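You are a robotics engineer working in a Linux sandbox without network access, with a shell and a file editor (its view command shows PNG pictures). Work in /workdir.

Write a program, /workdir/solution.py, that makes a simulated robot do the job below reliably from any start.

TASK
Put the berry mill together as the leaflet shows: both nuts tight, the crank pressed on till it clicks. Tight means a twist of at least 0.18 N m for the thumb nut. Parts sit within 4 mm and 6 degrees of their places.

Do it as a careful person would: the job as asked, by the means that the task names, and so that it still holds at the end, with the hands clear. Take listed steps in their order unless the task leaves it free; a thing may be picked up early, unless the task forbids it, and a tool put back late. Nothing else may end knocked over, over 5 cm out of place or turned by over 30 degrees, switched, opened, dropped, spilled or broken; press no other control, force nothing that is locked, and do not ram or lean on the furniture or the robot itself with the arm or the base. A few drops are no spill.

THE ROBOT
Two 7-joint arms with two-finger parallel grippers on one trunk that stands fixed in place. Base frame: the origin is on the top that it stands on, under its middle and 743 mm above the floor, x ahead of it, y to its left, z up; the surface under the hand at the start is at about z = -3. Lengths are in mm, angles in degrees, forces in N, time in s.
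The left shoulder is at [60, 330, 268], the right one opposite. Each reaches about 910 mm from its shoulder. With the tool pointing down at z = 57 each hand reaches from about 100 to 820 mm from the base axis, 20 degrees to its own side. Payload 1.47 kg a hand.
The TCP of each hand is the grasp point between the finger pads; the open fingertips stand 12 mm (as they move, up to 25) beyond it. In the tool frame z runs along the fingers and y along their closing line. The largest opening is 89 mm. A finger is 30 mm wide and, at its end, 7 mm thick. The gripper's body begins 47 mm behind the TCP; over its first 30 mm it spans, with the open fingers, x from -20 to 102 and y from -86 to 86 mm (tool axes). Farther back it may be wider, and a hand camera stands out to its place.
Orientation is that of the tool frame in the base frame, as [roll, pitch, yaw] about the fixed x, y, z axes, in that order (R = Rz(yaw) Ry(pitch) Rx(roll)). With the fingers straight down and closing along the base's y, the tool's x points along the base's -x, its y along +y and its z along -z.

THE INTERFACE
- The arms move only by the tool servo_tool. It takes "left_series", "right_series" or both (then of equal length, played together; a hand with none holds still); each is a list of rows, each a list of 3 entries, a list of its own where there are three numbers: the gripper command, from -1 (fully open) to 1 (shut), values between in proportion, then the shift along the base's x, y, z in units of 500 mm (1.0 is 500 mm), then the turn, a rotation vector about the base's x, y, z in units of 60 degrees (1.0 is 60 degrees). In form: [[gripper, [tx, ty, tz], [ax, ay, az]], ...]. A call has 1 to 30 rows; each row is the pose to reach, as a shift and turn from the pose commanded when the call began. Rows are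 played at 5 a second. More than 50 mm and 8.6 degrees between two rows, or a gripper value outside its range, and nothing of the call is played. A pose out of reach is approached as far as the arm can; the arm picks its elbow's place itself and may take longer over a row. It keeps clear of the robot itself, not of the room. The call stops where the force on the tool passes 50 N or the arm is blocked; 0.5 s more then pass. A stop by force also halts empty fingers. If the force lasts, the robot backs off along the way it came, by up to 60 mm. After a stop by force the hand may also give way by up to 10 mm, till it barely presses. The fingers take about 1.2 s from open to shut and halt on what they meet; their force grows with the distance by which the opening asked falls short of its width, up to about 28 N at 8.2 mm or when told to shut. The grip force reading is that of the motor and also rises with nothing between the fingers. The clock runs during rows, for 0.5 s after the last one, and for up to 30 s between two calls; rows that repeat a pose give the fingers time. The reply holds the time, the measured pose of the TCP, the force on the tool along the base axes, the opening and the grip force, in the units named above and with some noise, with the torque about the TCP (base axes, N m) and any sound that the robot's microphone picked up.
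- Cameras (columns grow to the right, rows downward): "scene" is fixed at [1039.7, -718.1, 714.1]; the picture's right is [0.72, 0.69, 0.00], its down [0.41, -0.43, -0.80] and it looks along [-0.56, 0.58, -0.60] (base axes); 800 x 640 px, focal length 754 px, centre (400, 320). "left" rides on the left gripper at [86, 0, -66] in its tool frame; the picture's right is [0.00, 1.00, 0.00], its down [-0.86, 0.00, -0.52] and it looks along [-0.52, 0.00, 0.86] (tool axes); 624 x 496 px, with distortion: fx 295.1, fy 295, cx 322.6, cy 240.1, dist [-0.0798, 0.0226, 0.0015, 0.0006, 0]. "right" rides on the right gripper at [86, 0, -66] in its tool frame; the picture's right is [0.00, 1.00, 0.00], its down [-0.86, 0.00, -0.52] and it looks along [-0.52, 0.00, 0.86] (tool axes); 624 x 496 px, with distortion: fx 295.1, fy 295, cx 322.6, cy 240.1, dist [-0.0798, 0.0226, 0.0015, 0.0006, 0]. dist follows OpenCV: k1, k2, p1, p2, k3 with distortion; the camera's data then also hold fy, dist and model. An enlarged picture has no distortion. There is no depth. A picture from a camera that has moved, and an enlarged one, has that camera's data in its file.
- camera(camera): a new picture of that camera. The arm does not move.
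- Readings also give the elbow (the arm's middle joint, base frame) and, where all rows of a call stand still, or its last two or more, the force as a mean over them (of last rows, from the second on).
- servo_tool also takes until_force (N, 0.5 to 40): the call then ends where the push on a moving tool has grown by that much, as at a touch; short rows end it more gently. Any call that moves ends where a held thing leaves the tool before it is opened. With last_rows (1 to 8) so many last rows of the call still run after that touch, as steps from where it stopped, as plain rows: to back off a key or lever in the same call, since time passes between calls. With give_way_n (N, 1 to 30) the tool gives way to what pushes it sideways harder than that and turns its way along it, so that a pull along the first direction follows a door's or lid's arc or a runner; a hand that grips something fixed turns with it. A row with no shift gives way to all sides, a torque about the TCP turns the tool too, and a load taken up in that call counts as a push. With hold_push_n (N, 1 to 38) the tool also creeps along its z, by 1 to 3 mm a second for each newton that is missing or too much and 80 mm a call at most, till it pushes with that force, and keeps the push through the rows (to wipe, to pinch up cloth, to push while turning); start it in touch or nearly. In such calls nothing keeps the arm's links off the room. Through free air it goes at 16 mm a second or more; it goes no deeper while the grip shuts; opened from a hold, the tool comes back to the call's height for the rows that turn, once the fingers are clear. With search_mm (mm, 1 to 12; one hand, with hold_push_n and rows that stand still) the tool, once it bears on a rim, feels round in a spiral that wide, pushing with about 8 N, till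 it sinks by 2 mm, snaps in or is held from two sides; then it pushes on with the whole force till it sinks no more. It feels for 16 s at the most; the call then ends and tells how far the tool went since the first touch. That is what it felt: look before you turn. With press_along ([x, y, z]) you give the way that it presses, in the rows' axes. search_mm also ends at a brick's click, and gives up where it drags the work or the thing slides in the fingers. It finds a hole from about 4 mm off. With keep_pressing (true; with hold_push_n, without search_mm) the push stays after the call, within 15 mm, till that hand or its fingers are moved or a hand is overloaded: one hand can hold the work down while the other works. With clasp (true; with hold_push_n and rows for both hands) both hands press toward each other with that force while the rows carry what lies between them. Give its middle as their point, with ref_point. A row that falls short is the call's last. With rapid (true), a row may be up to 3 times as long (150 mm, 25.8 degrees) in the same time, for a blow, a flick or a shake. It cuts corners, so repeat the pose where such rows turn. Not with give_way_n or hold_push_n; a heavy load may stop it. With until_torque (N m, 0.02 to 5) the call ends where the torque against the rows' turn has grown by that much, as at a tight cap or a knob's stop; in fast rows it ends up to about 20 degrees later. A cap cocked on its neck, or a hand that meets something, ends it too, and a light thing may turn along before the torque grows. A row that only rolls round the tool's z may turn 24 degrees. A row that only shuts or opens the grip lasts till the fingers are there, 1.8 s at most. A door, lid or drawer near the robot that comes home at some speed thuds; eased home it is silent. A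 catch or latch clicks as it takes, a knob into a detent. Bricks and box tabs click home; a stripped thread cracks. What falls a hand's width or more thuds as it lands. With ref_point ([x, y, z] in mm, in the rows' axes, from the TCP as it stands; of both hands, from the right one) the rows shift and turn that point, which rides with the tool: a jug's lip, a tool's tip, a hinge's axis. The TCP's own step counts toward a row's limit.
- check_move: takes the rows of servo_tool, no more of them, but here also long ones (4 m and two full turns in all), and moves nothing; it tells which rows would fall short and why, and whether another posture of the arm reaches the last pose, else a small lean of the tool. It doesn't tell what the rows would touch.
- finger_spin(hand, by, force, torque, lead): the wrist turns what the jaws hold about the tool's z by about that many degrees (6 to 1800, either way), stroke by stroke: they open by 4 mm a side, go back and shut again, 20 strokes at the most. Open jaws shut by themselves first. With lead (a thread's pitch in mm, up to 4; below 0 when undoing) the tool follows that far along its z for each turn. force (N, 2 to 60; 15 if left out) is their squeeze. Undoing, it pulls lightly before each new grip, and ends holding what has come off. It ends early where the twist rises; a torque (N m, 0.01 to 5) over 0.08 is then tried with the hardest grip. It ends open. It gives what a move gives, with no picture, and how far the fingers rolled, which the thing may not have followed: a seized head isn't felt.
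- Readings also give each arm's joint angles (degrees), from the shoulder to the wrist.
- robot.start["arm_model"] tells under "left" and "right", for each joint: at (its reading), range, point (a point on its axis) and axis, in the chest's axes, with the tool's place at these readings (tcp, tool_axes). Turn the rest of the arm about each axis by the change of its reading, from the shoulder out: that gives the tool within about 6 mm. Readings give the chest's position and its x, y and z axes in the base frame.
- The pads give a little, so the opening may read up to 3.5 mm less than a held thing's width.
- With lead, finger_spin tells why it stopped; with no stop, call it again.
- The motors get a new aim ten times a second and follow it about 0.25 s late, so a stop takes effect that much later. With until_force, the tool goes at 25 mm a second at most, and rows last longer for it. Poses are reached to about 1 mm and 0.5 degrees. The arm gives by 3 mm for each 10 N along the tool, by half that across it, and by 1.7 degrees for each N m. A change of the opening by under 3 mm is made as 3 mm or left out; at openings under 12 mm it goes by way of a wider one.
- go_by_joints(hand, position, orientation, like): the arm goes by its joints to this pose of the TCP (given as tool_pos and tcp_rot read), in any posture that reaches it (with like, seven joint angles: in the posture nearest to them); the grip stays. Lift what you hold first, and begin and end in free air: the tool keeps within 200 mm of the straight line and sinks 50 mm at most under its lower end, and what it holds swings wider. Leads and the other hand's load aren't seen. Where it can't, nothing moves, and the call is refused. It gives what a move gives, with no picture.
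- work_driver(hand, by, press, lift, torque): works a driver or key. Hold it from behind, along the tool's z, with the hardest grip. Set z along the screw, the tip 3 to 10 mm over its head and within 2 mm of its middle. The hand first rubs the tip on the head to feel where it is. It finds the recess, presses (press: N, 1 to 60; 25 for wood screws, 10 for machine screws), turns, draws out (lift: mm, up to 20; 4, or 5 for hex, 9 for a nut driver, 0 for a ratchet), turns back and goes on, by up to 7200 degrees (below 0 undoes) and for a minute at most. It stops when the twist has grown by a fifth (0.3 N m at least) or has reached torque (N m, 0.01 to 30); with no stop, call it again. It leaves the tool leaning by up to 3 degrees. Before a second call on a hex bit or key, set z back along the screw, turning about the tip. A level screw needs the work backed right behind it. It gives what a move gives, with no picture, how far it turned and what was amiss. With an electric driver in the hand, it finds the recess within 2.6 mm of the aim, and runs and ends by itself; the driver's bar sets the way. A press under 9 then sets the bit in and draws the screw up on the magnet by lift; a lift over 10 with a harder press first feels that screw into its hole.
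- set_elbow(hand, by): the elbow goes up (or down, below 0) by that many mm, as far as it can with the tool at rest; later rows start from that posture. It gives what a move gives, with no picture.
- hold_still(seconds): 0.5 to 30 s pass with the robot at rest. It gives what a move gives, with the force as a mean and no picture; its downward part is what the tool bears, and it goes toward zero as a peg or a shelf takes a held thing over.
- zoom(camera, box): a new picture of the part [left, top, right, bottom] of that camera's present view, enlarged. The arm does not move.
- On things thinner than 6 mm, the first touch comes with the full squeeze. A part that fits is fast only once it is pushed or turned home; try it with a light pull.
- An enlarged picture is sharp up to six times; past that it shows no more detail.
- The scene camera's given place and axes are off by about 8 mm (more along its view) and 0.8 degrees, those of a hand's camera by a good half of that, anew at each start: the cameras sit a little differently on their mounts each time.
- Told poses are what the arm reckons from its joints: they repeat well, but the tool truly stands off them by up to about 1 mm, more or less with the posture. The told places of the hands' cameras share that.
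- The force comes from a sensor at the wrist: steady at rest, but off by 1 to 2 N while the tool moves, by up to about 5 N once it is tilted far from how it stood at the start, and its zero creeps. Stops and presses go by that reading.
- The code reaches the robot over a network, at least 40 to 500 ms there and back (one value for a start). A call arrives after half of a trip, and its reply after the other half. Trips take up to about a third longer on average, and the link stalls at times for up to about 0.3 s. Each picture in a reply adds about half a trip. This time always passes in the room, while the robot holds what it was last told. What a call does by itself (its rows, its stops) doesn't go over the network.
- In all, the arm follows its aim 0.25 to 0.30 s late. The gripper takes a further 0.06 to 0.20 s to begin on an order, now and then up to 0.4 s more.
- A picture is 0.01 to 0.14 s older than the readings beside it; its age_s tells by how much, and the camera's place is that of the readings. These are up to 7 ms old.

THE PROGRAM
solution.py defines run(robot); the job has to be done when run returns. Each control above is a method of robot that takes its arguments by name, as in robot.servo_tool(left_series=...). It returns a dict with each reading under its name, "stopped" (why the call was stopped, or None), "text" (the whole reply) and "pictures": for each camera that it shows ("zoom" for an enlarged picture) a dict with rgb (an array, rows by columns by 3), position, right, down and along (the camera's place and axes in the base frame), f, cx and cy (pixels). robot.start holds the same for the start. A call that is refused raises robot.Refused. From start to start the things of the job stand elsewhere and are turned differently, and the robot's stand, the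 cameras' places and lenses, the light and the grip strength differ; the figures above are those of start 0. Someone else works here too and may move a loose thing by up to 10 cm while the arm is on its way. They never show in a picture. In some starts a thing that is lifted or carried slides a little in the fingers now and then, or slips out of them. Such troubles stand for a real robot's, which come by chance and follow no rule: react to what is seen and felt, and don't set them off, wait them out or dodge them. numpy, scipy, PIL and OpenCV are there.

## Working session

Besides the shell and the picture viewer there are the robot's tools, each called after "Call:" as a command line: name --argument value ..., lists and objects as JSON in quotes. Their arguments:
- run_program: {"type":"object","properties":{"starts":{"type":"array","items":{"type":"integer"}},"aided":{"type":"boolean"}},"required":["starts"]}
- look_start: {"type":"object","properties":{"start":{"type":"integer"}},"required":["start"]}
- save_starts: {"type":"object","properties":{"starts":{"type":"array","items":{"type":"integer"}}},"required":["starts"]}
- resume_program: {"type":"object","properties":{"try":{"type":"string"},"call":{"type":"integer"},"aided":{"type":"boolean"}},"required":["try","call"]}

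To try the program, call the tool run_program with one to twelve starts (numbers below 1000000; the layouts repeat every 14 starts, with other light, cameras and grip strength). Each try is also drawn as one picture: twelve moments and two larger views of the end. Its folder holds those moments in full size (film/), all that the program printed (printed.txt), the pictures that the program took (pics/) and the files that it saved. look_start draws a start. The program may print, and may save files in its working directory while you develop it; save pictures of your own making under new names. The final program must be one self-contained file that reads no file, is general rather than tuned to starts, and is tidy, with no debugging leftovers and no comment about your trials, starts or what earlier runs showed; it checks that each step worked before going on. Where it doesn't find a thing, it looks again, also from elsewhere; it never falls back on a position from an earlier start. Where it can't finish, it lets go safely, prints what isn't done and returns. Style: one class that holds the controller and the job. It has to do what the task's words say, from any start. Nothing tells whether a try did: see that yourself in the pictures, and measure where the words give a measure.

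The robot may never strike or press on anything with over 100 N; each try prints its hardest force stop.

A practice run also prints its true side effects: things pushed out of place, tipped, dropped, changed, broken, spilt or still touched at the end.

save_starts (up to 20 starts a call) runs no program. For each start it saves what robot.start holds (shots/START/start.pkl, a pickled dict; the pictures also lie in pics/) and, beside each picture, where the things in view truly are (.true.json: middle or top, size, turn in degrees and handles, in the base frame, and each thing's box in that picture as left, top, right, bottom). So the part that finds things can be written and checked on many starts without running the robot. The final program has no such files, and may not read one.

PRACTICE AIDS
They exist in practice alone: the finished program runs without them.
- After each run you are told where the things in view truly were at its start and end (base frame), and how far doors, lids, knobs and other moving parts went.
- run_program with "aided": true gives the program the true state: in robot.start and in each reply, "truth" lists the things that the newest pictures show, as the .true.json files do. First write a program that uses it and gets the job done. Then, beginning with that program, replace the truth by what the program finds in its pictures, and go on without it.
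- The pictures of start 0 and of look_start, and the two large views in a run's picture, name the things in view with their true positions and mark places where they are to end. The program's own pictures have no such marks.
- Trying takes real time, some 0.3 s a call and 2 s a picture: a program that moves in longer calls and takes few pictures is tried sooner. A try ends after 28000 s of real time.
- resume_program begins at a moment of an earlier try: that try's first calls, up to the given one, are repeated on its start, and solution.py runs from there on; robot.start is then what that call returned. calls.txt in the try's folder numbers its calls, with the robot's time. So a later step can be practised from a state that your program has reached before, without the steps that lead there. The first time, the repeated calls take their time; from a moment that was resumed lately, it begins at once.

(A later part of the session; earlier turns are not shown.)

```bash
cd /workdir && cat src/f_look.py
```

```text
    # ----------------------------------------------------------- looking

    def look(self, camera, target=None, radius=0.0):
        """An undistorted picture; with a target, enlarged to show that far around it."""
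        lens = self.robot.start["pictures"][camera]
        size = np.array(lens["rgb"].shape[1::-1])
        low, high = np.zeros(2), size
        if target is not None:
            local = apply(inverse(self.camera(camera)), target)
            slope = local[:2] / max(local[2], 1)
            spot = slope * (1 - 0.06 * min(slope @ slope, 2)) * lens["f"] + (lens["cx"], lens["cy"])
            half = size * np.clip(lens["f"] * radius / max(local[2], 1) / size[1], 0.1, 0.5)
            low = np.clip(spot - half, 0, size - 2 * half)
            high = low + 2 * half
        picture = self.call("zoom", camera=camera, box=[int(edge) for edge in (*low, *high)])["pictures"]["zoom"]
        robot = np.vstack([self.figure(hand, loaded=False) for hand in HANDS])
        view = make_view(camera, picture, self.mounts[camera], robot)
        if target is None and len(self.tints[camera]) < 7:
            tint = table_tint(view, self.table)
            self.tints[camera] += [] if tint is None else [tint]
        view.table = self.table_colour(camera)
        return view

    def look_at(self, hand, shape, place):
        return self.look(hand, apply(place, shape.middle), 1.2 * shape.radius + 50)

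    def camera(self, hand):
        return self.tool(hand) @ CAMERA_MOUNT @ self.mounts[hand]

    def table_colour(self, camera):
        return np.median(self.tints[camera] or sum(self.tints.values(), []), axis=0)

    def viewpoints(self, hand, target, distance, headings, dips, screens):
        """Free poses from which the hand's camera sees the target past the screens, the easiest first."""
        options = []
        for heading, dip in itertools.product(headings, dips):
            tool = looking_at(target, distance, heading, dip)
            eye = (tool @ CAMERA_MOUNT)[:3, 3]
            if (lowest(tool[None], self.gear(hand))[0] > self.floor
                    and cast(screens, eye, (target - eye)[None])[0][0] > 1):
                options.append(Record(chain=tool[None], opening=self.width(hand), cost=abs(dip - dips[0]) / 30))
        options = self.free_ways(hand, options, self.bodies(), 25)
        return sorted(options, key=lambda option: option.cost + self.effort(hand, option.joints[0]))

    def effort(self, hand, joints):
        return np.linalg.norm((joints - self.joints(hand)) * JOINT_WEIGHTS) / 150

    def go_to_see(self, hand, target, distance, headings=range(0, 360, 30), dips=(70, 55, 40), screens=()):
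        """Brings the hand's camera to bear on the target; tells whether that could be done."""
        for option in self.viewpoints(hand, np.asarray(target, float), distance, headings, dips, screens)[:2]:
            self.make_way_for(hand)
            if self.travel(hand, option.joints[0], needed=False):
                return True
        return False

    def close_view(self, shape, place, others):
        """A clear, enlarged view of a shape at a place, from where a hand stands or can go; else None."""
        middle = apply(place, shape.middle)
        for hand in HANDS:
            ray = middle - self.camera(hand)[:3, 3]
            if np.linalg.norm(ray) < 480 and unit(ray)[2] < -0.7 and unit(ray) @ self.camera(hand)[:3, 2] > 0.75:
                view = self.look_at(hand, shape, place)
                if agreement(view, shape, place, others)[1] > 0.97:
                    return view
        for hand in sorted(HANDS, key=lambda hand: np.linalg.norm(middle - shoulder(hand)) + 400 * self.parked(hand)):
            if self.go_to_see(hand, middle, 240 + shape.radius, screens=others):
                return self.look_at(hand, shape, place)
        return None

    def sweep(self, hand, spots):
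        """Adds overviews of the table around the spots, given for the right hand."""
        for x, y in spots:
            if self.go_to_see(hand, (x, y * SIDE[hand], self.table), 480):
                self.views.append(self.look(hand))

    # ---------------------------------------------------------- the room

    def find_room(self):
        """Finds the leaflet, and the wall that it stands against; the wrists turn for more views if need be."""
        things = self.bodies()[len(self.room):]
        for hand, angle in (*itertools.product(HANDS, (50, -100)), (None, 0)):
            score, place = find_leaflet(self.views, self.table, fixtures(self.table)[1:] + things)
            if score > 4.2 or self.leaflet:
                break
            if hand is None:
                raise RuntimeError("the leaflet is not to be seen")
            self.glide(hand, self.aim[hand] @ turn(Z, angle))
            self.views += [self.look(hand), self.look("scene")]
        guesses = [place] if self.leaflet is None else [
            start @ shift(y=back) for start in (place, self.leaflet.place) for back in (0, -35, -70)]
        self.leaflet = max((fit_leaflet(self.views, guess, self.table, things) for guess in guesses),
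                           key=lambda fit: fit.support)
        self.room = fixtures(self.table) + [(build(LEAFLET.solids, self.leaflet.scale), self.leaflet.place)]
        self.wall = find_table_end(self.views, self.leaflet.place, self.room[1:])
        taken_up = (apply(inverse(self.wall), self.first_figure[:, :3])[:, 1] + self.first_figure[:, 3]).max()
        self.room.append((build([box((-3000, 3000), (max(taken_up, 10), 900), (-5, 2000), WHITE)]), self.wall))
        self.outline = table_outline(self.views, self.table)
        for hand in HANDS:
            self.choose_rest(hand)

    # ------------------------------------------------------- calibrating

    def study_frame(self, hand):
        """Enlarged views of the frame from several sides and distances, and in several parts of the picture."""
        frame, studies = self.frame, []
        middle, facing = apply(frame.place, frame.shape.middle), bearing(frame.place[:3, 0])
        stands = [(35, 65, 250, 0), (125, 50, 330, 130), (215, 70, 450, -220), (305, 55, 260, 0)]
        spares = [(80, 70, 450, 200), (260, 70, 260, 0), (170, 60, 300, -100), (350, 60, 400, 150)]
        for number, (side, dip, distance, aside) in enumerate(stands + spares):
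            if number >= len(stands) and len(studies) >= len(stands):
                break
            target = middle + apply(turn(Z, facing + side), (0, aside, 0))
            if self.go_to_see(hand, target, distance, facing + side + np.array([0, 20, -20, 45, -45]), (dip, 60, 45)):
                self.views.append(self.look(hand))
                studies.append(self.look(hand, middle, 150))
        return studies

    def sightings(self, studies):
        """For each view that shows the frame well, where its corners lie in the picture."""
        frame, seen = self.frame, []
        for view in studies:
            turns = [spun(frame.shape, frame.place, yaw) for yaw in (-6, -3, 0, 3, 6)]
            rough = match([view], frame.shape, turns, 40, ())[1]
            ray = apply(rough, frame.shape.middle) - view.place[:3, 3]
            fits = [refine([view], frame.shape, start, (10, 10, 20, 1.5, 1.5, 3), reaches=WIDE_REACHES)
                    for start in [frame.place] + [moved(rough, share * ray) for share in (-0.04, 0, 0.04, 0.08)]]
            place, support = max(fits, key=lambda fit: fit[1])
            if support > 0.62:
                seen.append((view, project(view, apply(inverse(view.place) @ place, frame.shape.corners[::5]))))
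        if not all(sum(view.camera == hand for view, _ in seen) >= 2 for hand in HANDS):
            raise RuntimeError("the frame was not seen well enough")
        return seen

    def calibrate(self, studies, post=None):
        """Finds the hand cameras' true mounts, the mill's scale and the table's height from views of the frame
        and, once it has been felt, the height of its posts."""
        seen, start, corners = self.sightings(studies), self.frame.place, build(FRAME.solids).corners[::5]
        spreads = np.r_[30, 30, 10, 5, 0.05, np.tile((5, 5, 7, 0.6, 0.6, 0.6), 2)]

        def mount(numbers, hand):
            return nudge(numbers[5:].reshape(2, 6)[HANDS.index(hand)])

        def placed(numbers):
            return shift(*start[:2, 3]) @ shift(*numbers[:3]) @ turn(Z, bearing(start[:3, 0]) + numbers[3])

        def misses(numbers):
            scale = USUAL_SCALE + numbers[4]
            points = apply(placed(numbers), corners * scale)
            felt = 0.0 if post is None else numbers[2] + POST_HEIGHT * scale - post
            return np.concatenate([numbers / spreads / 2, np.full(20, 2 * felt)] + [
                (project(view, apply(inverse(view.told @ mount(numbers, view.camera)), points)) - spots).ravel() / 2
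                for view, spots in seen])

        numbers = optimize.least_squares(misses, np.zeros(len(spreads)), loss="soft_l1", x_scale=spreads).x
        self.mounts.update({hand: mount(numbers, hand) for hand in HANDS})
        self.table, self.scale = numbers[2], USUAL_SCALE + numbers[4]
        self.frame.place, self.frame.shape = placed(numbers), build(FRAME.solids, self.scale)
        for view in self.views + studies:
            view.place, view.table = view.told @ self.mounts[view.camera], self.table_colour(view.camera)

    def tell_front(self, studies):
        """The frame looks nearly the same turned about; its stop bar and its covers tell which way it stands."""
        marks, rest = build(FRAME_MARKS, self.scale), build(FRAME.solids[:-len(FRAME_MARKS)], self.scale)
        self.frame.place = max((self.frame.place, self.frame.place @ turn(Z, 180)), key=lambda place: refine(
            studies, marks, place, np.full(6, 0.2), [(rest, place)], (3, 2))[1])

    def feel_post(self):
        """The height of the frame's posts, by a touch with the shut fingers."""
        tops = [self.frame.place @ self.sized(shift(x, y, POST_HEIGHT)) for x in (-62, 62) for y in (-43, 43)]
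        touches = [top @ facing_down(heading) @ shift(z=-fingertip(0)) for top in tops for heading in range(0, 360, 45)]
        ways = [way for hand in HANDS for way in self.free_ways(hand, [
            Record(chain=np.array([moved(at, 75 * Z), moved(at, 28 * Z)]), opening=0.0, cost=2.0 * self.parked(hand))
            for at in touches], self.bodies())]
        hand = self.begin(cheapest(ways)).hand
        above = self.aim[hand]
        self.way_out[hand] = [above]
        self.glide(hand, moved(above, -45 * Z))
        touched = self.glide(hand, moved(above, -100 * Z), speed=15, until_force=4)
        height = self.unloaded(hand)[2, 3] - fingertip(0)
        self.withdraw(hand)
        self.set_grip(hand, WIDEST)
        if not touched or abs(height - POST_HEIGHT * self.scale) > 22:
            raise RuntimeError("the frame's post was not where it was seen")
        return height

    # ------------------------------------------------------ finding things

    def add(self, kind, place, seat=None):
        self.things.append(Record(kind=kind, shape=build(kind.solids, self.scale), place=place, seat=seat,
                                  grip=None, hold=None, lost=False, tried=[]))
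        return self.things[-1]

    def place_at(self, thing, place):
        """Notes a thing's new place; what sits in the frame goes with it."""
        thing.place, thing.lost = place, False
        for part in self.mill() if thing is self.frame else ():
            part.place, part.lost = place @ self.sized(part.seat), False

    def candidates(self, kind, views, spots, others, downs):
        """Places on the table, at the spots, where such a thing may lie: (rating, place), the best first."""
        shape, found = build(kind.solids, self.scale), []
        for spot, down in itertools.product(spots, downs):
            score, place = search(views, kind, shape, down, self.table, spot, others)
            for yaw in (0, 180)[:2 if len(kind.twins) == 1 else 1] if score > 0.25 else ():
                fitted, rating = settle(views, shape, spun(shape, place, yaw), others)
                found.append((rating * score ** 0.3, fitted))
        return sorted(found, key=lambda pair: -pair[0])

    def guesses(self, kind, downs):
        """Places where the overviews show something like a thing of the kind, one for each spot, the best first."""
        shape, others = build(kind.solids, self.scale), self.scenery()
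        level = self.table + shape.middle[2] - shape.corners[:, 2].min()
        spots = [spot for spot in likely_spots(self.views, shape, others, (400, 0, level), 800)
                 if inside(self.outline, spot) > 0 and body_gaps(spot[None, None], [0.0], others)[0] > 6]
        found = [best for spot in spots[:5] for best in self.candidates(kind, self.views, [spot], others, downs)[:1]]
        return [place for _, place in sorted(found, key=lambda pair: -pair[0])]

    def find(self, kind, near=None):
        """The place of a thing of the kind that is not yet known, made sure of in a close view."""
        shape, downs = build(kind.solids, self.scale), [down for down, _ in kind.faces]
        sweeps = [(hand, [(x, y * SIDE[hand])]) for x, y in ([] if near is None else [near[:2]]) for hand in HANDS]
        sweeps += [(hand, spots) for spots in (OVERVIEWS, FURTHER_OVERVIEWS) for hand in HANDS]
        best, refuted = (FAIRLY_SURE, None), []
        for hand, spots in [(None, [])] + sorted(sweeps[:2], key=lambda sweep: self.parked(sweep[0])) + sweeps[2:]:
            self.sweep(hand, spots)
            upright = [down for down, flips in kind.faces if flips == 0]
            for guess in self.guesses(kind, upright if near is None and hand is None else downs)[:3]:
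                middle, others = apply(guess, shape.middle), self.scenery()
                if any(np.linalg.norm(middle - spot) < 15 for spot in refuted):
                    continue
                refuted.append(middle)
                view = self.close_view(shape, guess, others)
                for rating, place in self.candidates(kind, [view], [middle], others, downs)[:1] if view else ():
                    if rating > SURE:
                        return place
                    best = max(best, (rating, place), key=lambda pair: pair[0])
            if best[1] is not None and hand:
                return best[1]
        raise RuntimeError(f"the {kind.name} is not to be seen")

    def find_again(self, thing):
        """Looks for a thing that is not where it was believed to be."""
        for part in self.mill() if thing is self.frame else ():
            part.lost = True
        self.views = [self.look(camera) for camera in CAMERAS]
        place = self.find(thing.kind, apply(thing.place, thing.shape.middle))
        if thing is self.frame and apart(place, thing.place)[1] > 90:
            place = place @ turn(Z, 180)
        self.place_at(thing, place)

    def survey(self):
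        """Finds the room, the frame and the loose parts, and calibrates the cameras on the way."""
        self.views = [self.look(camera) for camera in CAMERAS[::-1]]
        self.find_room()
        for hand in HANDS[::-1]:
            self.sweep(hand, OVERVIEWS)
        self.find_room()
        self.floor = 150.0
        self.frame = self.add(FRAME, np.eye(4), seat=np.eye(4))
        self.persist(self.measure_mill)
        self.find_room()
        for kind in (HOPPER, PAN, FULL_CRADLE, CRANK, CAP, CAP, NUT, NUT):
            place = self.find(kind)
            for part, offset in IN_CRADLE if kind is FULL_CRADLE else [(kind, np.eye(4))]:
                self.add(part, place @ self.sized(offset))
        self.floor = self.table + 105

    def measure_mill(self):
        """Finds the frame and takes from it the mill's scale, the table's height and the cameras' mounts."""
        self.frame.lost, self.frame.seat = True, None
        try:
            guesses = self.guesses(FRAME, [-Z])
            if not guesses:
                raise RuntimeError("the frame is not to be seen")
            self.frame.place, self.frame.lost = guesses[0], False
            studies = [view for hand in sorted(HANDS, key=self.parked) for view in self.study_frame(hand)]
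            self.calibrate(studies)
            self.tell_front(studies)
            self.calibrate(studies, self.feel_post())
        except RuntimeError:
            self.views = [self.look("scene")]
            for hand in HANDS:
                self.sweep(hand, OVERVIEWS + FURTHER_OVERVIEWS)
            raise
        finally:
            self.frame.lost, self.frame.seat = False, np.eye(4)

    # --------------------------------------------------- keeping track

    def sight(self, hand, thing, spread):
        """Puts a thing's place right by a close view, unless it is hidden; breaks off if it is not there."""
        view, others = self.look_at(hand, thing.shape, thing.place), self.scenery(thing)
        if agreement(view, thing.shape, thing.place, others)[1] > 0.2:
            place, rating = settle([view], thing.shape, thing.place, others, spread)
            if rating < STILL_THERE:
                self.miss(thing, "is not where it was")
            self.place_at(thing, place)

    def check_neighbours(self, hand):
        """Breaks off if a loose thing in view has left its place."""
        view = self.look(hand)
        for thing in self.loose():
            if thing is not self.load[hand]:
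                suits, shown = agreement(view, thing.shape, thing.place, self.scenery(thing))
                if shown > 0.8 and suits < 0.25:
                    self.miss(thing, "has been moved")

    def check_hold(self, hand):
        """Sees how the part lies in the fingers now; breaks off if it is gone."""
        thing, tool = self.load[hand], self.tool(hand)
        view, others = self.look_at(hand, thing.shape, thing.place), self.scenery(thing)
        pads = tool @ shift(z=fingertip(self.width(hand)) - 8)
        fits = [refine([view], thing.shape, pads @ slip @ inverse(pads) @ thing.place, (3, 0.6, 3, 0.7, 4, 0.7),
                       others, WIDE_REACHES[1:], pads) for slip in SLIPS]
        place, support = max(fits, key=lambda fit: fit[1] - 0.004 * sum(apart(fit[0], thing.place)))
        if support * agreement(view, thing.shape, place, others)[0] > STILL_THERE:
            thing.place, thing.hold = place, inverse(tool) @ place
        elif self.width(hand) < 1:
            self.miss(thing, "is not in the fingers")
        else:
            raise RuntimeError(f"the {thing.kind.name} lies askew in the fingers")

    def check_seat(self, hand, thing, seats):
        """Sees that a part that was let go sits in one of the seats, and notes that; else breaks off."""
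        places = [self.frame.place @ self.sized(seat) for seat in seats]
        view, others = self.look_at(hand, thing.shape, places[len(places) // 2]), self.scenery(thing)
        seat, goal = max(zip(seats, places), key=lambda pair: np.prod(agreement(view, thing.shape, pair[1], others)))
        fits = [refine([view], thing.shape, moved(goal, lift * Z), (2.5, 2.5, 2.5, 4, 4, 4), others, WIDE_REACHES[2:])
                for lift in (0, 10, 20)]
        place, support = max(fits, key=lambda fit: fit[1] - 0.006 * apart(fit[0], goal)[0])
        thing.place, thing.seat = place, None
        if support * agreement(view, thing.shape, place, others)[0] < STILL_THERE:
            self.miss(thing, "is not in its seat")
        if apart(place, goal)[0] > 3.8 or apart(place, goal)[1] > 10:
            raise RuntimeError(f"the {thing.kind.name} sits askew")
        thing.place, thing.seat = goal, seat
```

```bash
cd /workdir && cat src/h_handle.py src/x_dev.py src/x_log.py src/z_run.py
```

```text
    # ---------------------------------------------------------- planning
    # A way is a chain of tool poses with an opening and a cost; a way that works also has a hand and postures.

    def sized(self, p):
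        """A pose given in the parts' nominal sizes, at this mill's scale."""
        return pose(p[:3, 3] * self.scale, p[:3, :3])

    def hold_of(self, grip, twin=0):
        """The tool's pose in the part's frame for a grip."""
        back = fingertip(grip.width * self.scale) * grip.rotation[:, 2]
        return turn(Z, twin) @ pose(grip.tips * self.scale - back, grip.rotation)

    def grip_in_use(self, thing):
        """The grip as the part now lies in the fingers."""
        tips = inverse(thing.hold) @ shift(z=fingertip(thing.grip.width * self.scale))
        return Record(rotation=tips[:3, :3], tips=tips[:3, 3] / self.scale, width=thing.grip.width, cost=0.0)

    def spread(self, grip, play):
        return min(grip.width * self.scale + play, WIDEST)

    def hand_gaps(self, chains, opening, bodies, enough=10.0):
        """The room that the gripper has to spare along each chain."""
        balls = hand_balls(opening)
        gaps = body_gaps(carried(chains.reshape(-1, 4, 4), balls), 1.1 * balls[:, 3] - 0.35, bodies, enough)
        return gaps.reshape(len(chains), -1).min(1)

    def free_ways(self, hand, ways, bodies, least=0.5, partner=None):
        """Those of the ways that the hand can follow with `least` room to spare, the cheapest first."""
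        clear = []
        for opening in {way.opening for way in ways}:
            some = [way for way in ways if way.opening == opening]
            chains = np.array([way.chain for way in some])
            stretch = np.linalg.norm(chains[..., :3, 3] - WRIST * chains[..., :3, 2] - shoulder(hand), axis=2).max(1)
            near = np.flatnonzero((stretch < FULL_STRETCH) & (chains[..., 2, 2].max(1) < 0.3))
            for i, room in zip(near, self.hand_gaps(chains[near], opening, bodies, least + 8) if len(near) else ()):
                if room > least:
                    lean, cramp = 1 + chains[i, :, 2, 2].max(), np.clip(150 - chains[i, :, 0, 3].min(), 0, 120)
                    some[i].cost += (least + 8 - room) / 16 + 2.5 * lean + cramp / 40
                    clear.append(some[i])
        if not clear:
            return []
        costs, postures = self.postures(hand, np.array([way.chain for way in clear]), bodies, partner)
        for way, cost, joints in zip(clear, costs, postures):
            way.cost, way.joints, way.hand = way.cost + cost, joints, hand
        return cheapest(way for way in clear if np.isfinite(way.cost))

    def ways_to_take(self, hand, thing, place, grips, without=()):
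        """Ways to the thing at a place and off with it: as the hand came, or out of the frame as the part went in."""
        kind, ways = thing.kind, []
        corners = apply(inverse(self.frame.place) @ place, thing.shape.corners) / self.scale
        in_frame = (np.abs(corners[:, :2]) < (97, 72)).all(1).any()
        exits = np.subtract(kind.way[-2::-1], kind.way[-1]) @ self.frame.place[:3, :3].T
        for grip, twin in itertools.product(grips, kind.twins):
            at = place @ self.hold_of(grip, twin)
            cost = grip.cost + 0.7 * thing.tried.count(grip) + 0.3 * self.parked(hand)
            for play, back, extra in ((26, 120, 0.0), (12, 120, 0.7), (12, 80, 2.0)):
                start = moved(at @ shift(z=-back), back * max(0.8 + at[2, 2], 0) * Z)
                chain = [start, at @ shift(z=-60), at @ shift(z=-25), at]
                chain += [moved(at, offset) for offset in exits] if in_frame else [moved(at, 20 * Z), start]
                ways.append(Record(thing=thing, grip=grip, chain=np.array(chain),
                                   opening=self.spread(grip, play), cost=cost + extra))
        return self.free_ways(hand, ways, self.bodies(thing, *without) + [(thing.shape, place)])

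    def ways_to_put(self, hand, kind, grips, paths, bodies, after=(), least=0.5):
        """Ways to lead a part along one of the paths, each with its `places`, and to let go of it there."""
        ways = []
        for grip, twin in itertools.product(grips, kind.twins):
            hold = self.hold_of(grip, twin)
            for path in paths:
                chain = path.places @ hold
                chain = np.concatenate([chain, chain[-1] @ np.array([*after, shift(z=-60)])])
                ways.append(Record(path=path, grip=grip, twin=twin, chain=chain, opening=self.spread(grip, 5),
                                   cost=path.cost))
        return self.free_ways(hand, ways, bodies, least)

    def ways_to_fit(self, thing, seats, mill, around, hands=HANDS, grips=None):
        """Ways to set the part into one of the seats; `mill` and `around` are bodies, the frame the first."""
        kind, points, paths = thing.kind, skin(thing.shape), []
        for seat in seats:
            places = np.array([mill[0][1] @ self.sized(shift(*offset) @ seat) for offset in kind.way])
            if body_gaps(carried(places, points), np.zeros(len(points)), around[1:]).min() > 4:
                paths.append(Record(seat=seat, places=places, cost=apart(seat, np.eye(4))[1] / 60))
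        return cheapest(way for hand in hands for way in self.ways_to_put(
            hand, kind, grips or kind.grips, paths, mill + around, kind.after, -1.5 if grips else 0.5))

    def ways_to_fit_now(self, thing, seats, without=(), **choice):
        return self.ways_to_fit(thing, seats, solid(self.mill()), self.bodies(thing, *self.mill(), *without), **choice)

    def ways_to_fetch(self, thing, place, puts):
        """Ways to take the thing at a place with a hand and a grip that suit one of the ways to put it."""
        ways = []
        for hand in HANDS:
            costs = {put.grip: put.cost for put in puts[::-1] if put.hand == hand}
            for way in self.ways_to_take(hand, thing, place, costs):
                way.cost += costs[way.grip]
                ways.append(way)
        return cheapest(ways)

    def flips(self, thing):
        """How often the thing has to be turned over before it lies as it should."""
        return min(thing.kind.faces, key=lambda face: min(
            (thing.place @ turn(Z, twin))[2, :3] @ face[0] for twin in thing.kind.twins))[1]

    def free_spots(self, thing):
        """Spots on the table with room for the thing, out of the work's way; near and roomy ones first."""
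        spots = plan_grid((400, 0, self.table + 12), 9, 45.0)
        spots = spots[[inside(self.outline, spot) > thing.shape.radius + 30 for spot in spots]]
        gaps = body_gaps(spots[:, None], [thing.shape.radius], self.bodies(thing)[1:], 70.0)
        wanted = (gaps > 18) & (body_gaps(spots[:, None], [thing.shape.radius], self.keep_clear) > 0)
        costs = (np.linalg.norm(spots - thing.place[:3, 3], axis=1) / 300 - gaps / 35
                 + np.linalg.norm(spots - (400, 0, 0), axis=1) / 200)
        return spots[wanted][np.argsort(costs[wanted])]

    def way_to_lay(self, thing, takes, puts=None, most_flips=2):
        """A way to lay the thing on the table with one of the takes' grips, if it can be so that one of the
        puts may follow; with the take as its `take`. None if there is none."""
        kind, bodies, spots = thing.kind, self.bodies(thing), self.free_spots(thing)[:45]
        grips = [{take.grip: take for take in takes[::-1] if take.hand == hand} for hand in HANDS]
        for down, flips in sorted(kind.faces, key=lambda face: face[1]):
            yaws = np.arange(0, 360 / len(kind.twins) if abs(down[2]) == 1 else 360, 30)
            for spot in spots if flips <= most_flips else ():
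                places = [resting(thing.shape, down, yaw, spot, self.table) for yaw in yaws]
                paths = [Record(places=np.array([moved(place, lift * Z) for lift in (110, 50, 0)]), cost=0.0)
                         for place in places]
                ways = []
                for hand, choice in zip(HANDS, grips):
                    for way in self.ways_to_put(hand, kind, list(choice)[-10:], paths, bodies):
                        way.take = choice[way.grip]
                        way.cost += way.take.cost
                        ways.append(way)
                for path, way in reversed({way.path: way for way in cheapest(ways)[::-1]}.items()):
                    if flips or not puts or any(fetch.cost < 9 for fetch in
                                                self.ways_to_fetch(thing, path.places[-1], puts)):
                        return way
        return None

    def ways_to_press(self, site, bodies):
        """Ways for one hand's shut fingers to the crank's hub, each with a `brace` for the other hand opposite."""
        def ways(hand, x, partner):
            side, found = np.sign(x), []
            for lean, tilt in itertools.product((*FAN, 60, -60), (0, 20, 40)):
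                at = (site @ self.sized(shift(x, -21, 99.6)) @ turn(X, lean) @ shift(14 * side)
                      @ facing_down(90 + 90 * side, tilt) @ shift(15, 0, (2 if tilt else 9) - fingertip(0)))
                found.append(Record(chain=np.array([at @ shift(z=-90), at]), opening=0.0, cost=tilt / 40))
            return self.free_ways(hand, found, bodies, partner=partner)

        pushes = []
        for hand in HANDS:
            for push in ways(hand, 109, column(other(hand)))[:3]:
                for brace in ways(other(hand), -80, self.figure(hand, push.joints[-1]))[:1]:
                    push.brace, push.cost = brace, max(push.cost, brace.cost)
                    pushes.append(push)
        return cheapest(pushes)

    # ----------------------------------------------- taking and putting

    def follow(self, way, slack):
        """Shifts a way onto its thing as that is seen now; breaks off if it has moved too far for that."""
        before = way.thing.place
        self.sight(way.hand, way.thing, slack)
        if max(apart(before, way.thing.place)) > 2 * slack:
            raise RuntimeError(f"the {way.thing.kind.name} has been moved")
        way.chain = way.thing.place @ inverse(before) @ way.chain

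    def reach_for(self, way):
        """From the start of a way, closes the fingers on its thing."""
        hand, thing = way.hand, way.thing
        self.check_neighbours(hand)
        self.follow(way, 7.0)
        self.way_out[hand] = [way.chain[0]]
        self.glide(hand, way.chain[1])
        self.follow(way, 3.0)
        self.way_out[hand] = [way.chain[1], way.chain[0]]
        if self.glide(hand, way.chain[3], until_force=8):
            thing.tried.append(way.grip)
            self.miss(thing, "stopped the open fingers")
        self.follow(way, 2.5)
        self.set_grip(hand, 0)
        thing.tried.append(way.grip)
        if not -4.5 < self.width(hand) - way.grip.width * self.scale < 2.5:
            self.set_grip(hand, way.opening)
            self.miss(thing, "is not between the fingers as it should be")

    def take(self, ways):
        """Picks up a part by one of the ways; returns the hand."""
        way = self.begin(ways)
        hand, thing = way.hand, way.thing
        self.reach_for(way)
        thing.grip, thing.hold = way.grip, inverse(self.hold_of(way.grip))
        self.load[hand], self.way_out[hand] = thing, list(way.chain[4:])
        if self.glide(hand, way.chain[4], until_force=12):
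            self.release(hand)
            raise RuntimeError(f"the {thing.kind.name} is stuck")
        self.withdraw(hand)
        self.check_hold(hand)
        return hand

    def release(self, hand):
        """Opens the fingers as far as there is room and draws them off the part."""
        thing, chain = self.load[hand], np.array([[self.aim[hand], self.aim[hand] @ shift(z=-25)]])
        roomy = [play for play in (16, 10) if self.hand_gaps(chain, self.spread(thing.grip, play), self.bodies()) > 1]
        self.load[hand], self.way_out[hand] = None, [self.aim[hand] @ shift(z=-60)]
        self.set_grip(hand, self.spread(thing.grip, max(roomy, default=5)))
        self.withdraw(hand)

    def lay(self, way):
        """Sets the held part on the table."""
        hand, thing = self.begin([way]).hand, self.load[way.hand]
        goal = way.path.places[-1] @ turn(Z, way.twin)
        at = goal @ inverse(thing.hold)
        self.way_out[hand] = [way.chain[0]]
        self.glide(hand, moved(at, 60 * Z))
        if not self.glide(hand, moved(at, 8 * Z), until_force=4):
            self.glide(hand, moved(at, -5 * Z), speed=12, until_force=3.5)
        self.release(hand)
        thing.place = goal
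        self.sight(hand, thing, 6.0)

    def set_down(self, hand):
        """Frees a hand of what it holds."""
        thing = self.load[hand]
        if self.width(hand) < thing.grip.width * self.scale - 6:
            self.miss(thing, "has slipped out of the fingers")
        way = self.way_to_lay(thing, [Record(hand=hand, grip=self.grip_in_use(thing), cost=0.0)])
        if way is None:
            raise RuntimeError(f"there is no place to set the {thing.kind.name} down")
        self.lay(way)

    def relay(self, thing, puts=None):
        """Lays a loose thing in a better place or on a better side; tells whether there is a way to do that."""
        flips = self.flips(thing)
        takes = cheapest(way for hand in HANDS for way in self.ways_to_take(
            hand, thing, thing.place, thing.kind.pinches))
        way = self.way_to_lay(thing, takes, puts, max(flips - 1, 0)) or self.way_to_lay(thing, takes, None, flips)
        if way is None:
            return False
        self.take([way.take])
        self.lay(way)
        return True

import pickle,time,builtins,os
_f=open('dev.txt' if os.path.exists('printed.txt') or 'runs' in os.getcwd() else '/dev/stdout','a') if 'runs' in os.getcwd() or os.path.exists('printed.txt') else __import__('sys').stdout
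def print(*a): builtins.print(*a,file=_f,flush=True)
NAMES={'mill frame':FRAME,'juice pan':PAN,'long-shafted roller':LONG_ROLLER,'short-shafted roller':SHORT_ROLLER,'bearing cap':CAP,'thumb nut':NUT,'wooden hopper':HOPPER,'crank':CRANK,'roller cradle':CRADLE,'leaflet':LEAFLET}
def true_place(t,s,z0):
    k=NAMES[t['name']];c=np.array(t['centre'],float)
    sh=build(k.solids,s if k is not LEAFLET else t['size'][0]/420)
    R=turn(Z,t['yaw'])
    if k in(LONG_ROLLER,SHORT_ROLLER): R=turn(Z,t['yaw']+90)
    if k is CRANK: R=turn(Z,t['yaw']-90)@turn(X,90)
    return sh,moved(R,c-R[:3,:3]@sh.middle)
class Dev(MillBuilder):
    quiet=False
    def __init__(s,robot):
        cv2.setNumThreads(1)
        if 'left_tool_pos' not in robot.start: robot.start.update(robot.hold_still(seconds=.5))
        MillBuilder.__init__(s,robot)
    def call(s,control,**k):
        t=time.time()
        try: r=MillBuilder.call(s,control,**k)
        except s.robot.Refused as e: print('REFUSED',control,e,np.round(k.get('position',0)),np.round(k.get('like',0)));raise
        h=k.get('hand') or ('left' if 'left_series' in k else 'right' if 'right_series' in k else getattr(s,'lasth','right'));s.lasth=h
        if 'left_tool_pos' in r and not s.quiet:
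            print(control[:5],{a:(np.round(b).astype(int).tolist() if isinstance(b,list) else b) for a,b in k.items() if 'series' not in a and a not in('position','orientation','like','hand')},'STOP' if r['stopped'] else '',h[0],r[h+'_tool_pos'],r[h+'_tcp_rot'],'F',r[h+'_force'],'M',r[h+'_moment'],'w',r[h+'_grip_width'],r[h+'_grasp_force'],'q',np.round(r[h+'_joint angles']).astype(int).tolist(),[l for l in r['text'].split('\n') if not l.startswith(('left','right','time','chest'))])
        return r
    def look(s,camera,*a):
        v=MillBuilder.look(s,camera,*a);s.raw=getattr(s,'raw',[]);v.no=len(s.raw)
        s.raw.append(dict(camera=camera,picture=s.now['pictures']['zoom'],balls=np.vstack([s.figure(h,loaded=False) for h in HANDS]),truth=s.now.get('truth'),full=not a,tool={h:s.tool(h) for h in HANDS}));return v
    def truth(s,T):
        f=[t for t in T if t['name']=='mill frame'][0];s.scale=f['size'][0]/200;s.table=f['foot_top_z'][0]
        s.things=[]
        for t in T:
            sh,p=true_place(t,s.scale,s.table);s.things.append(Record(kind=NAMES[t['name']],shape=sh,place=p,seat=None,hold=None,grip=None,lost=False,tried=[]))
        s.frame=s.of(FRAME)[0];s.frame.seat=np.eye(4);s.things.sort(key=lambda t:t is not s.frame);s.room=fixtures(s.table)
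        s.wall=shift(y=2000);s.floor=130
        for l in s.of(LEAFLET): s.room.append((build([box((-3000,3000),(100,400),(-800,2000),WHITE)]),l.place));s.wall=l.place@shift(y=100)
        for h in HANDS: s.choose_rest(h)
    def of(s,k): return [t for t in s.things if t.kind is k]
    def shot(s,h,tag,box=None):
        r=s.robot.zoom(camera=h,box=box) if box else s.robot.camera(camera=h)
        c=dict(list(r['pictures'].values())[0]);c['tag']=tag;c['hand']=h;c['tool']=s.tool(h) if h in HANDS else None;c['truth']=r.get('truth');c['width']=s.width(h) if h in HANDS else 0
        s.log=getattr(s,'log',[])+[c];pickle.dump(s.log,open('log.pkl','wb'));return c
    def zoomat(s,h,tag,P,rad):
        c=s.tool(h)@CAMERA_MOUNT if h in HANDS else None
        if h in HANDS: d=apply(inverse(c),P);f,cx,cy,W,H=285,322.6,240.1,624,496
        else:
            c=s.robot.start['pictures']['scene'];d=np.array([c['right'],c['down'],c['along']])@(P-np.array(c['position']));f,cx,cy,W,H=c['f'],400,320,800,640
        u,v=d[:2]/d[2]*f+[cx,cy];r=f*rad/d[2]
        return s.shot(h,tag,[int(max(0,u-r*1.25)),int(max(0,v-r)),int(min(W,u+r*1.25)),int(min(H,v+r))])
    def tour(s,h,tag,P,rad,views):
        for az,el,d in views:
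            T=looking_at(P,d,az,el);o=s.free_ways(h,[Record(chain=np.array([T]),opening=s.width(h),cost=0)],s.bodies())
            if not o: print('skip',tag,az,el);continue
            try: s.travel(h,o[0].joints[0])
            except RuntimeError as e: print(e);continue
            s.call('hold_still',seconds=.5);s.zoomat(h,tag,P,rad)
    def alltruth(s):
        T={}
        for c in('scene','left','right'):
            for t in s.robot.camera(camera=c)['truth']: T[t['name'],tuple(t['centre'])]=t
        return list(T.values())
import traceback
class Log(Dev):
    T=None;nchk=0
    def call(s,control,**k):
        s.ncall=getattr(s,'ncall',0)+1;t=time.time()
        try: r=MillBuilder.call(s,control,**k)
        except s.robot.Refused as e: print(s.ncall,'REFUSED',control,e,np.round(k.get('position',0)),np.round(k.get('like',0)));raise
        except RuntimeError: s.line(control,k,s.now);raise
        s.simt=getattr(s,'simt',0)+time.time()-t
        if control!='zoom': s.line(control,k,r)
        return r
    def line(s,control,k,r):
        h=k.get('hand') or ('left' if 'left_series' in k else 'right')
        print(' .',s.ncall,control[:5],{a[:7]:(np.round(b,1).tolist() if isinstance(b,list) else b) for a,b in k.items() if 'series' not in a and a not in('position','orientation','like','hand')} or '','STOP' if r['stopped'] else '',h[0],r[h+'_tool_pos'],'F',r[h+'_force'],'w',r[h+'_grip_width'],'q',np.round(r[h+'_joint angles']).astype(int).tolist(),'DEV%d'%np.abs(s.joints(h)-k['like']).max() if 'like' in k and np.abs(s.joints(h)-k['like']).max()>6 else '',[l.replace('; the commanded pose is now the measured one','') for l in r['text'].split('\n') if not l.startswith(('left','right','time','chest'))] or '')
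    def look(s,camera,*a):
        v=MillBuilder.look(s,camera,*a);p=dict(s.now['pictures']['zoom']);p['rgb']=cv2.imencode('.png',p['rgb'])[1]
        s.lastraw=dict(camera=camera,picture=p,mount=s.mounts[camera],balls=np.vstack([s.figure(h,loaded=False) for h in HANDS]),table=v.table,truth=s.now.get('truth'),tool={h:s.tool(h) for h in HANDS},width={h:s.width(h) for h in HANDS},call=s.ncall)
        v.raw=s.lastraw;return v
    def err(s,kind,place):
        c=apply(place,build(kind.solids,s.scale).middle);T=[t for t in s.lastraw['truth'] or [] if NAMES[t['name']] is kind]
        if not T: return f'at {c.round(1)}'
        t=min(T,key=lambda t:np.linalg.norm(c-t['centre']));ax=place[:3,0]
        dy=(bearing(ax)-t['yaw']+45)%90-45
        return f"err {(c-t['centre']).round(1)} yaw {dy:.1f} tilt {t['tilt']}"
    def keep(s,tag,kind,before,after,without=None,**more):
        os.makedirs('chk',exist_ok=True);s.nchk+=1
        pickle.dump(dict(tag=tag,raw=s.lastraw,kind=kind.name,before=before,after=after,scale=s.scale,table=s.table,leaf=(s.leaflet.place,s.leaflet.scale),others=[(t.kind.name,t.place) for t in s.things if t is not without and not t.lost],**more),open(f'chk/{s.nchk:03}.pkl','wb'));return f'#{s.nchk}'
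    def wrap(s,name,hand,thing,*a):
        b=thing.place;SC.clear();res='ok'
        try: return getattr(MillBuilder,name)(s,hand,*a)
        except RuntimeError as e: res='FAIL '+str(e);raise
        finally: print(name,s.keep(name,thing.kind,b,thing.place,thing,hand=hand),thing.kind.name,res,'moved %.1f %.1f'%apart(b,thing.place),'sup',np.round(SC.get('sup',[]),2).tolist()[-6:],'agr',np.round(SC.get('agr',[0])[-1],2),s.err(thing.kind,thing.place))
    def sight(s,h,t,sp): return s.wrap('sight',h,t,t,sp)
    def check_hold(s,h): return s.wrap('check_hold',h,s.load[h])
    def check_seat(s,h,t,seats): return s.wrap('check_seat',h,t,t,seats)
    def check_neighbours(s,h):
        SC.clear()
        try: MillBuilder.check_neighbours(s,h)
        finally: print('neigh',s.keep('neigh',FRAME,s.frame.place,s.frame.place),[round(float(a),2) for a,b in SC.get('agr',[]) if b>.8])
    def candidates(s,kind,views,spots,others,downs):
        r=MillBuilder.candidates(s,kind,views,spots,others,downs)
        if len(views)==1: print('close',s.keep('close',kind,r[0][1] if r else pose(spots[0]),r[0][1] if r else pose(spots[0])),kind.name,[round(float(x[0]),2) for x in r[:4]],s.err(kind,r[0][1]) if r else spots[0].round(),'up %.1f'%r[0][1][2,2] if r else '')
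        return r
    def stamp(s,*a): print('==',*a,'| call',getattr(s,'ncall',0),'t',s.now['time_s'],'real',int(time.time()-s.t0),'sim',int(getattr(s,'simt',0)),'cpu',int(time.process_time()))
    def persist(s,step,*a,**k):
        s.stamp(step.__name__,a[0].name if a else '')
        st={k:v for k,v in s.__dict__.items() if k not in('robot','now','views','lastraw')}
        if step.__name__!='measure_mill': os.makedirs('st',exist_ok=True);Pk(open(f'st/{getattr(s,"ncall",0)}.pkl','wb')).dump((st,s.robot.start['pictures'] and {c:{k:(v if k!='rgb' else np.zeros(v.shape[:2]+(0,))) for k,v in p.items()} for c,p in s.robot.start['pictures'].items()}))
        return MillBuilder.persist(s,step,*a,**k)
    def calibrate(s,*a):
        MillBuilder.calibrate(s,*a);print('calib table %.1f scale %.3f'%(s.table,s.scale),s.err(FRAME,s.frame.place),[(t['foot_top_z'][0],t['size'][0]/200) for t in s.lastraw['truth'] or [] if t['name']=='mill frame'])
    def begin(s,ways,**k):
        w=MillBuilder.begin(s,ways,**k);print('begin',w.hand,'cost %.1f'%w.cost,'open %.0f'%w.opening,'z',w.chain[-1][:3,2].round(2));return w
    def choose_site(s):
        r=MillBuilder.choose_site(s);print(f'SITE {s.frame.place[:2,3].round()},{bearing(s.frame.place[:3,0]):.0f}->'+(f'{r[:2,3].round()},{bearing(r[:3,0]):.0f}' if r is not None else 'none'));return r
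    def lay(s,w): print('LAY',w.path.places[-1][:3,3].round());MillBuilder.lay(s,w)
KINDS={k.name:k for k in [*NAMES.values(),FULL_CRADLE]}
class Pk(pickle.Pickler):
    def persistent_id(s,o):
        if o is Record: return ('R',)
        if type(o) is Record:
            for k in KINDS.values():
                if o is k: return ('k',k.name)
                if o in k.pinches: return ('g',k.name,k.pinches.index(o))
class Un(pickle.Unpickler):
    def persistent_load(s,p): return Record if p[0]=='R' else KINDS[p[1]] if p[0]=='k' else KINDS[p[1]].pinches[p[2]]
SC={}
_refine,_agreement=refine,agreement
def refine(*a,**k):
    r=_refine(*a,**k);SC.setdefault('sup',[]).append(r[1]);return r
def agreement(*a,**k):
    r=_agreement(*a,**k);SC.setdefault('agr',[]).append(r);return r
def run(robot):
    m=Log(robot);m.t0=time.time()
    try: m.build_mill()
    except Exception: print(traceback.format_exc());builtins.print('CRASH')
    m.stamp('end');m.look('scene',apply(m.frame.place,(20,0,90)),170) if 0 else None


def run(robot):
    MillBuilder(robot).build_mill()
```

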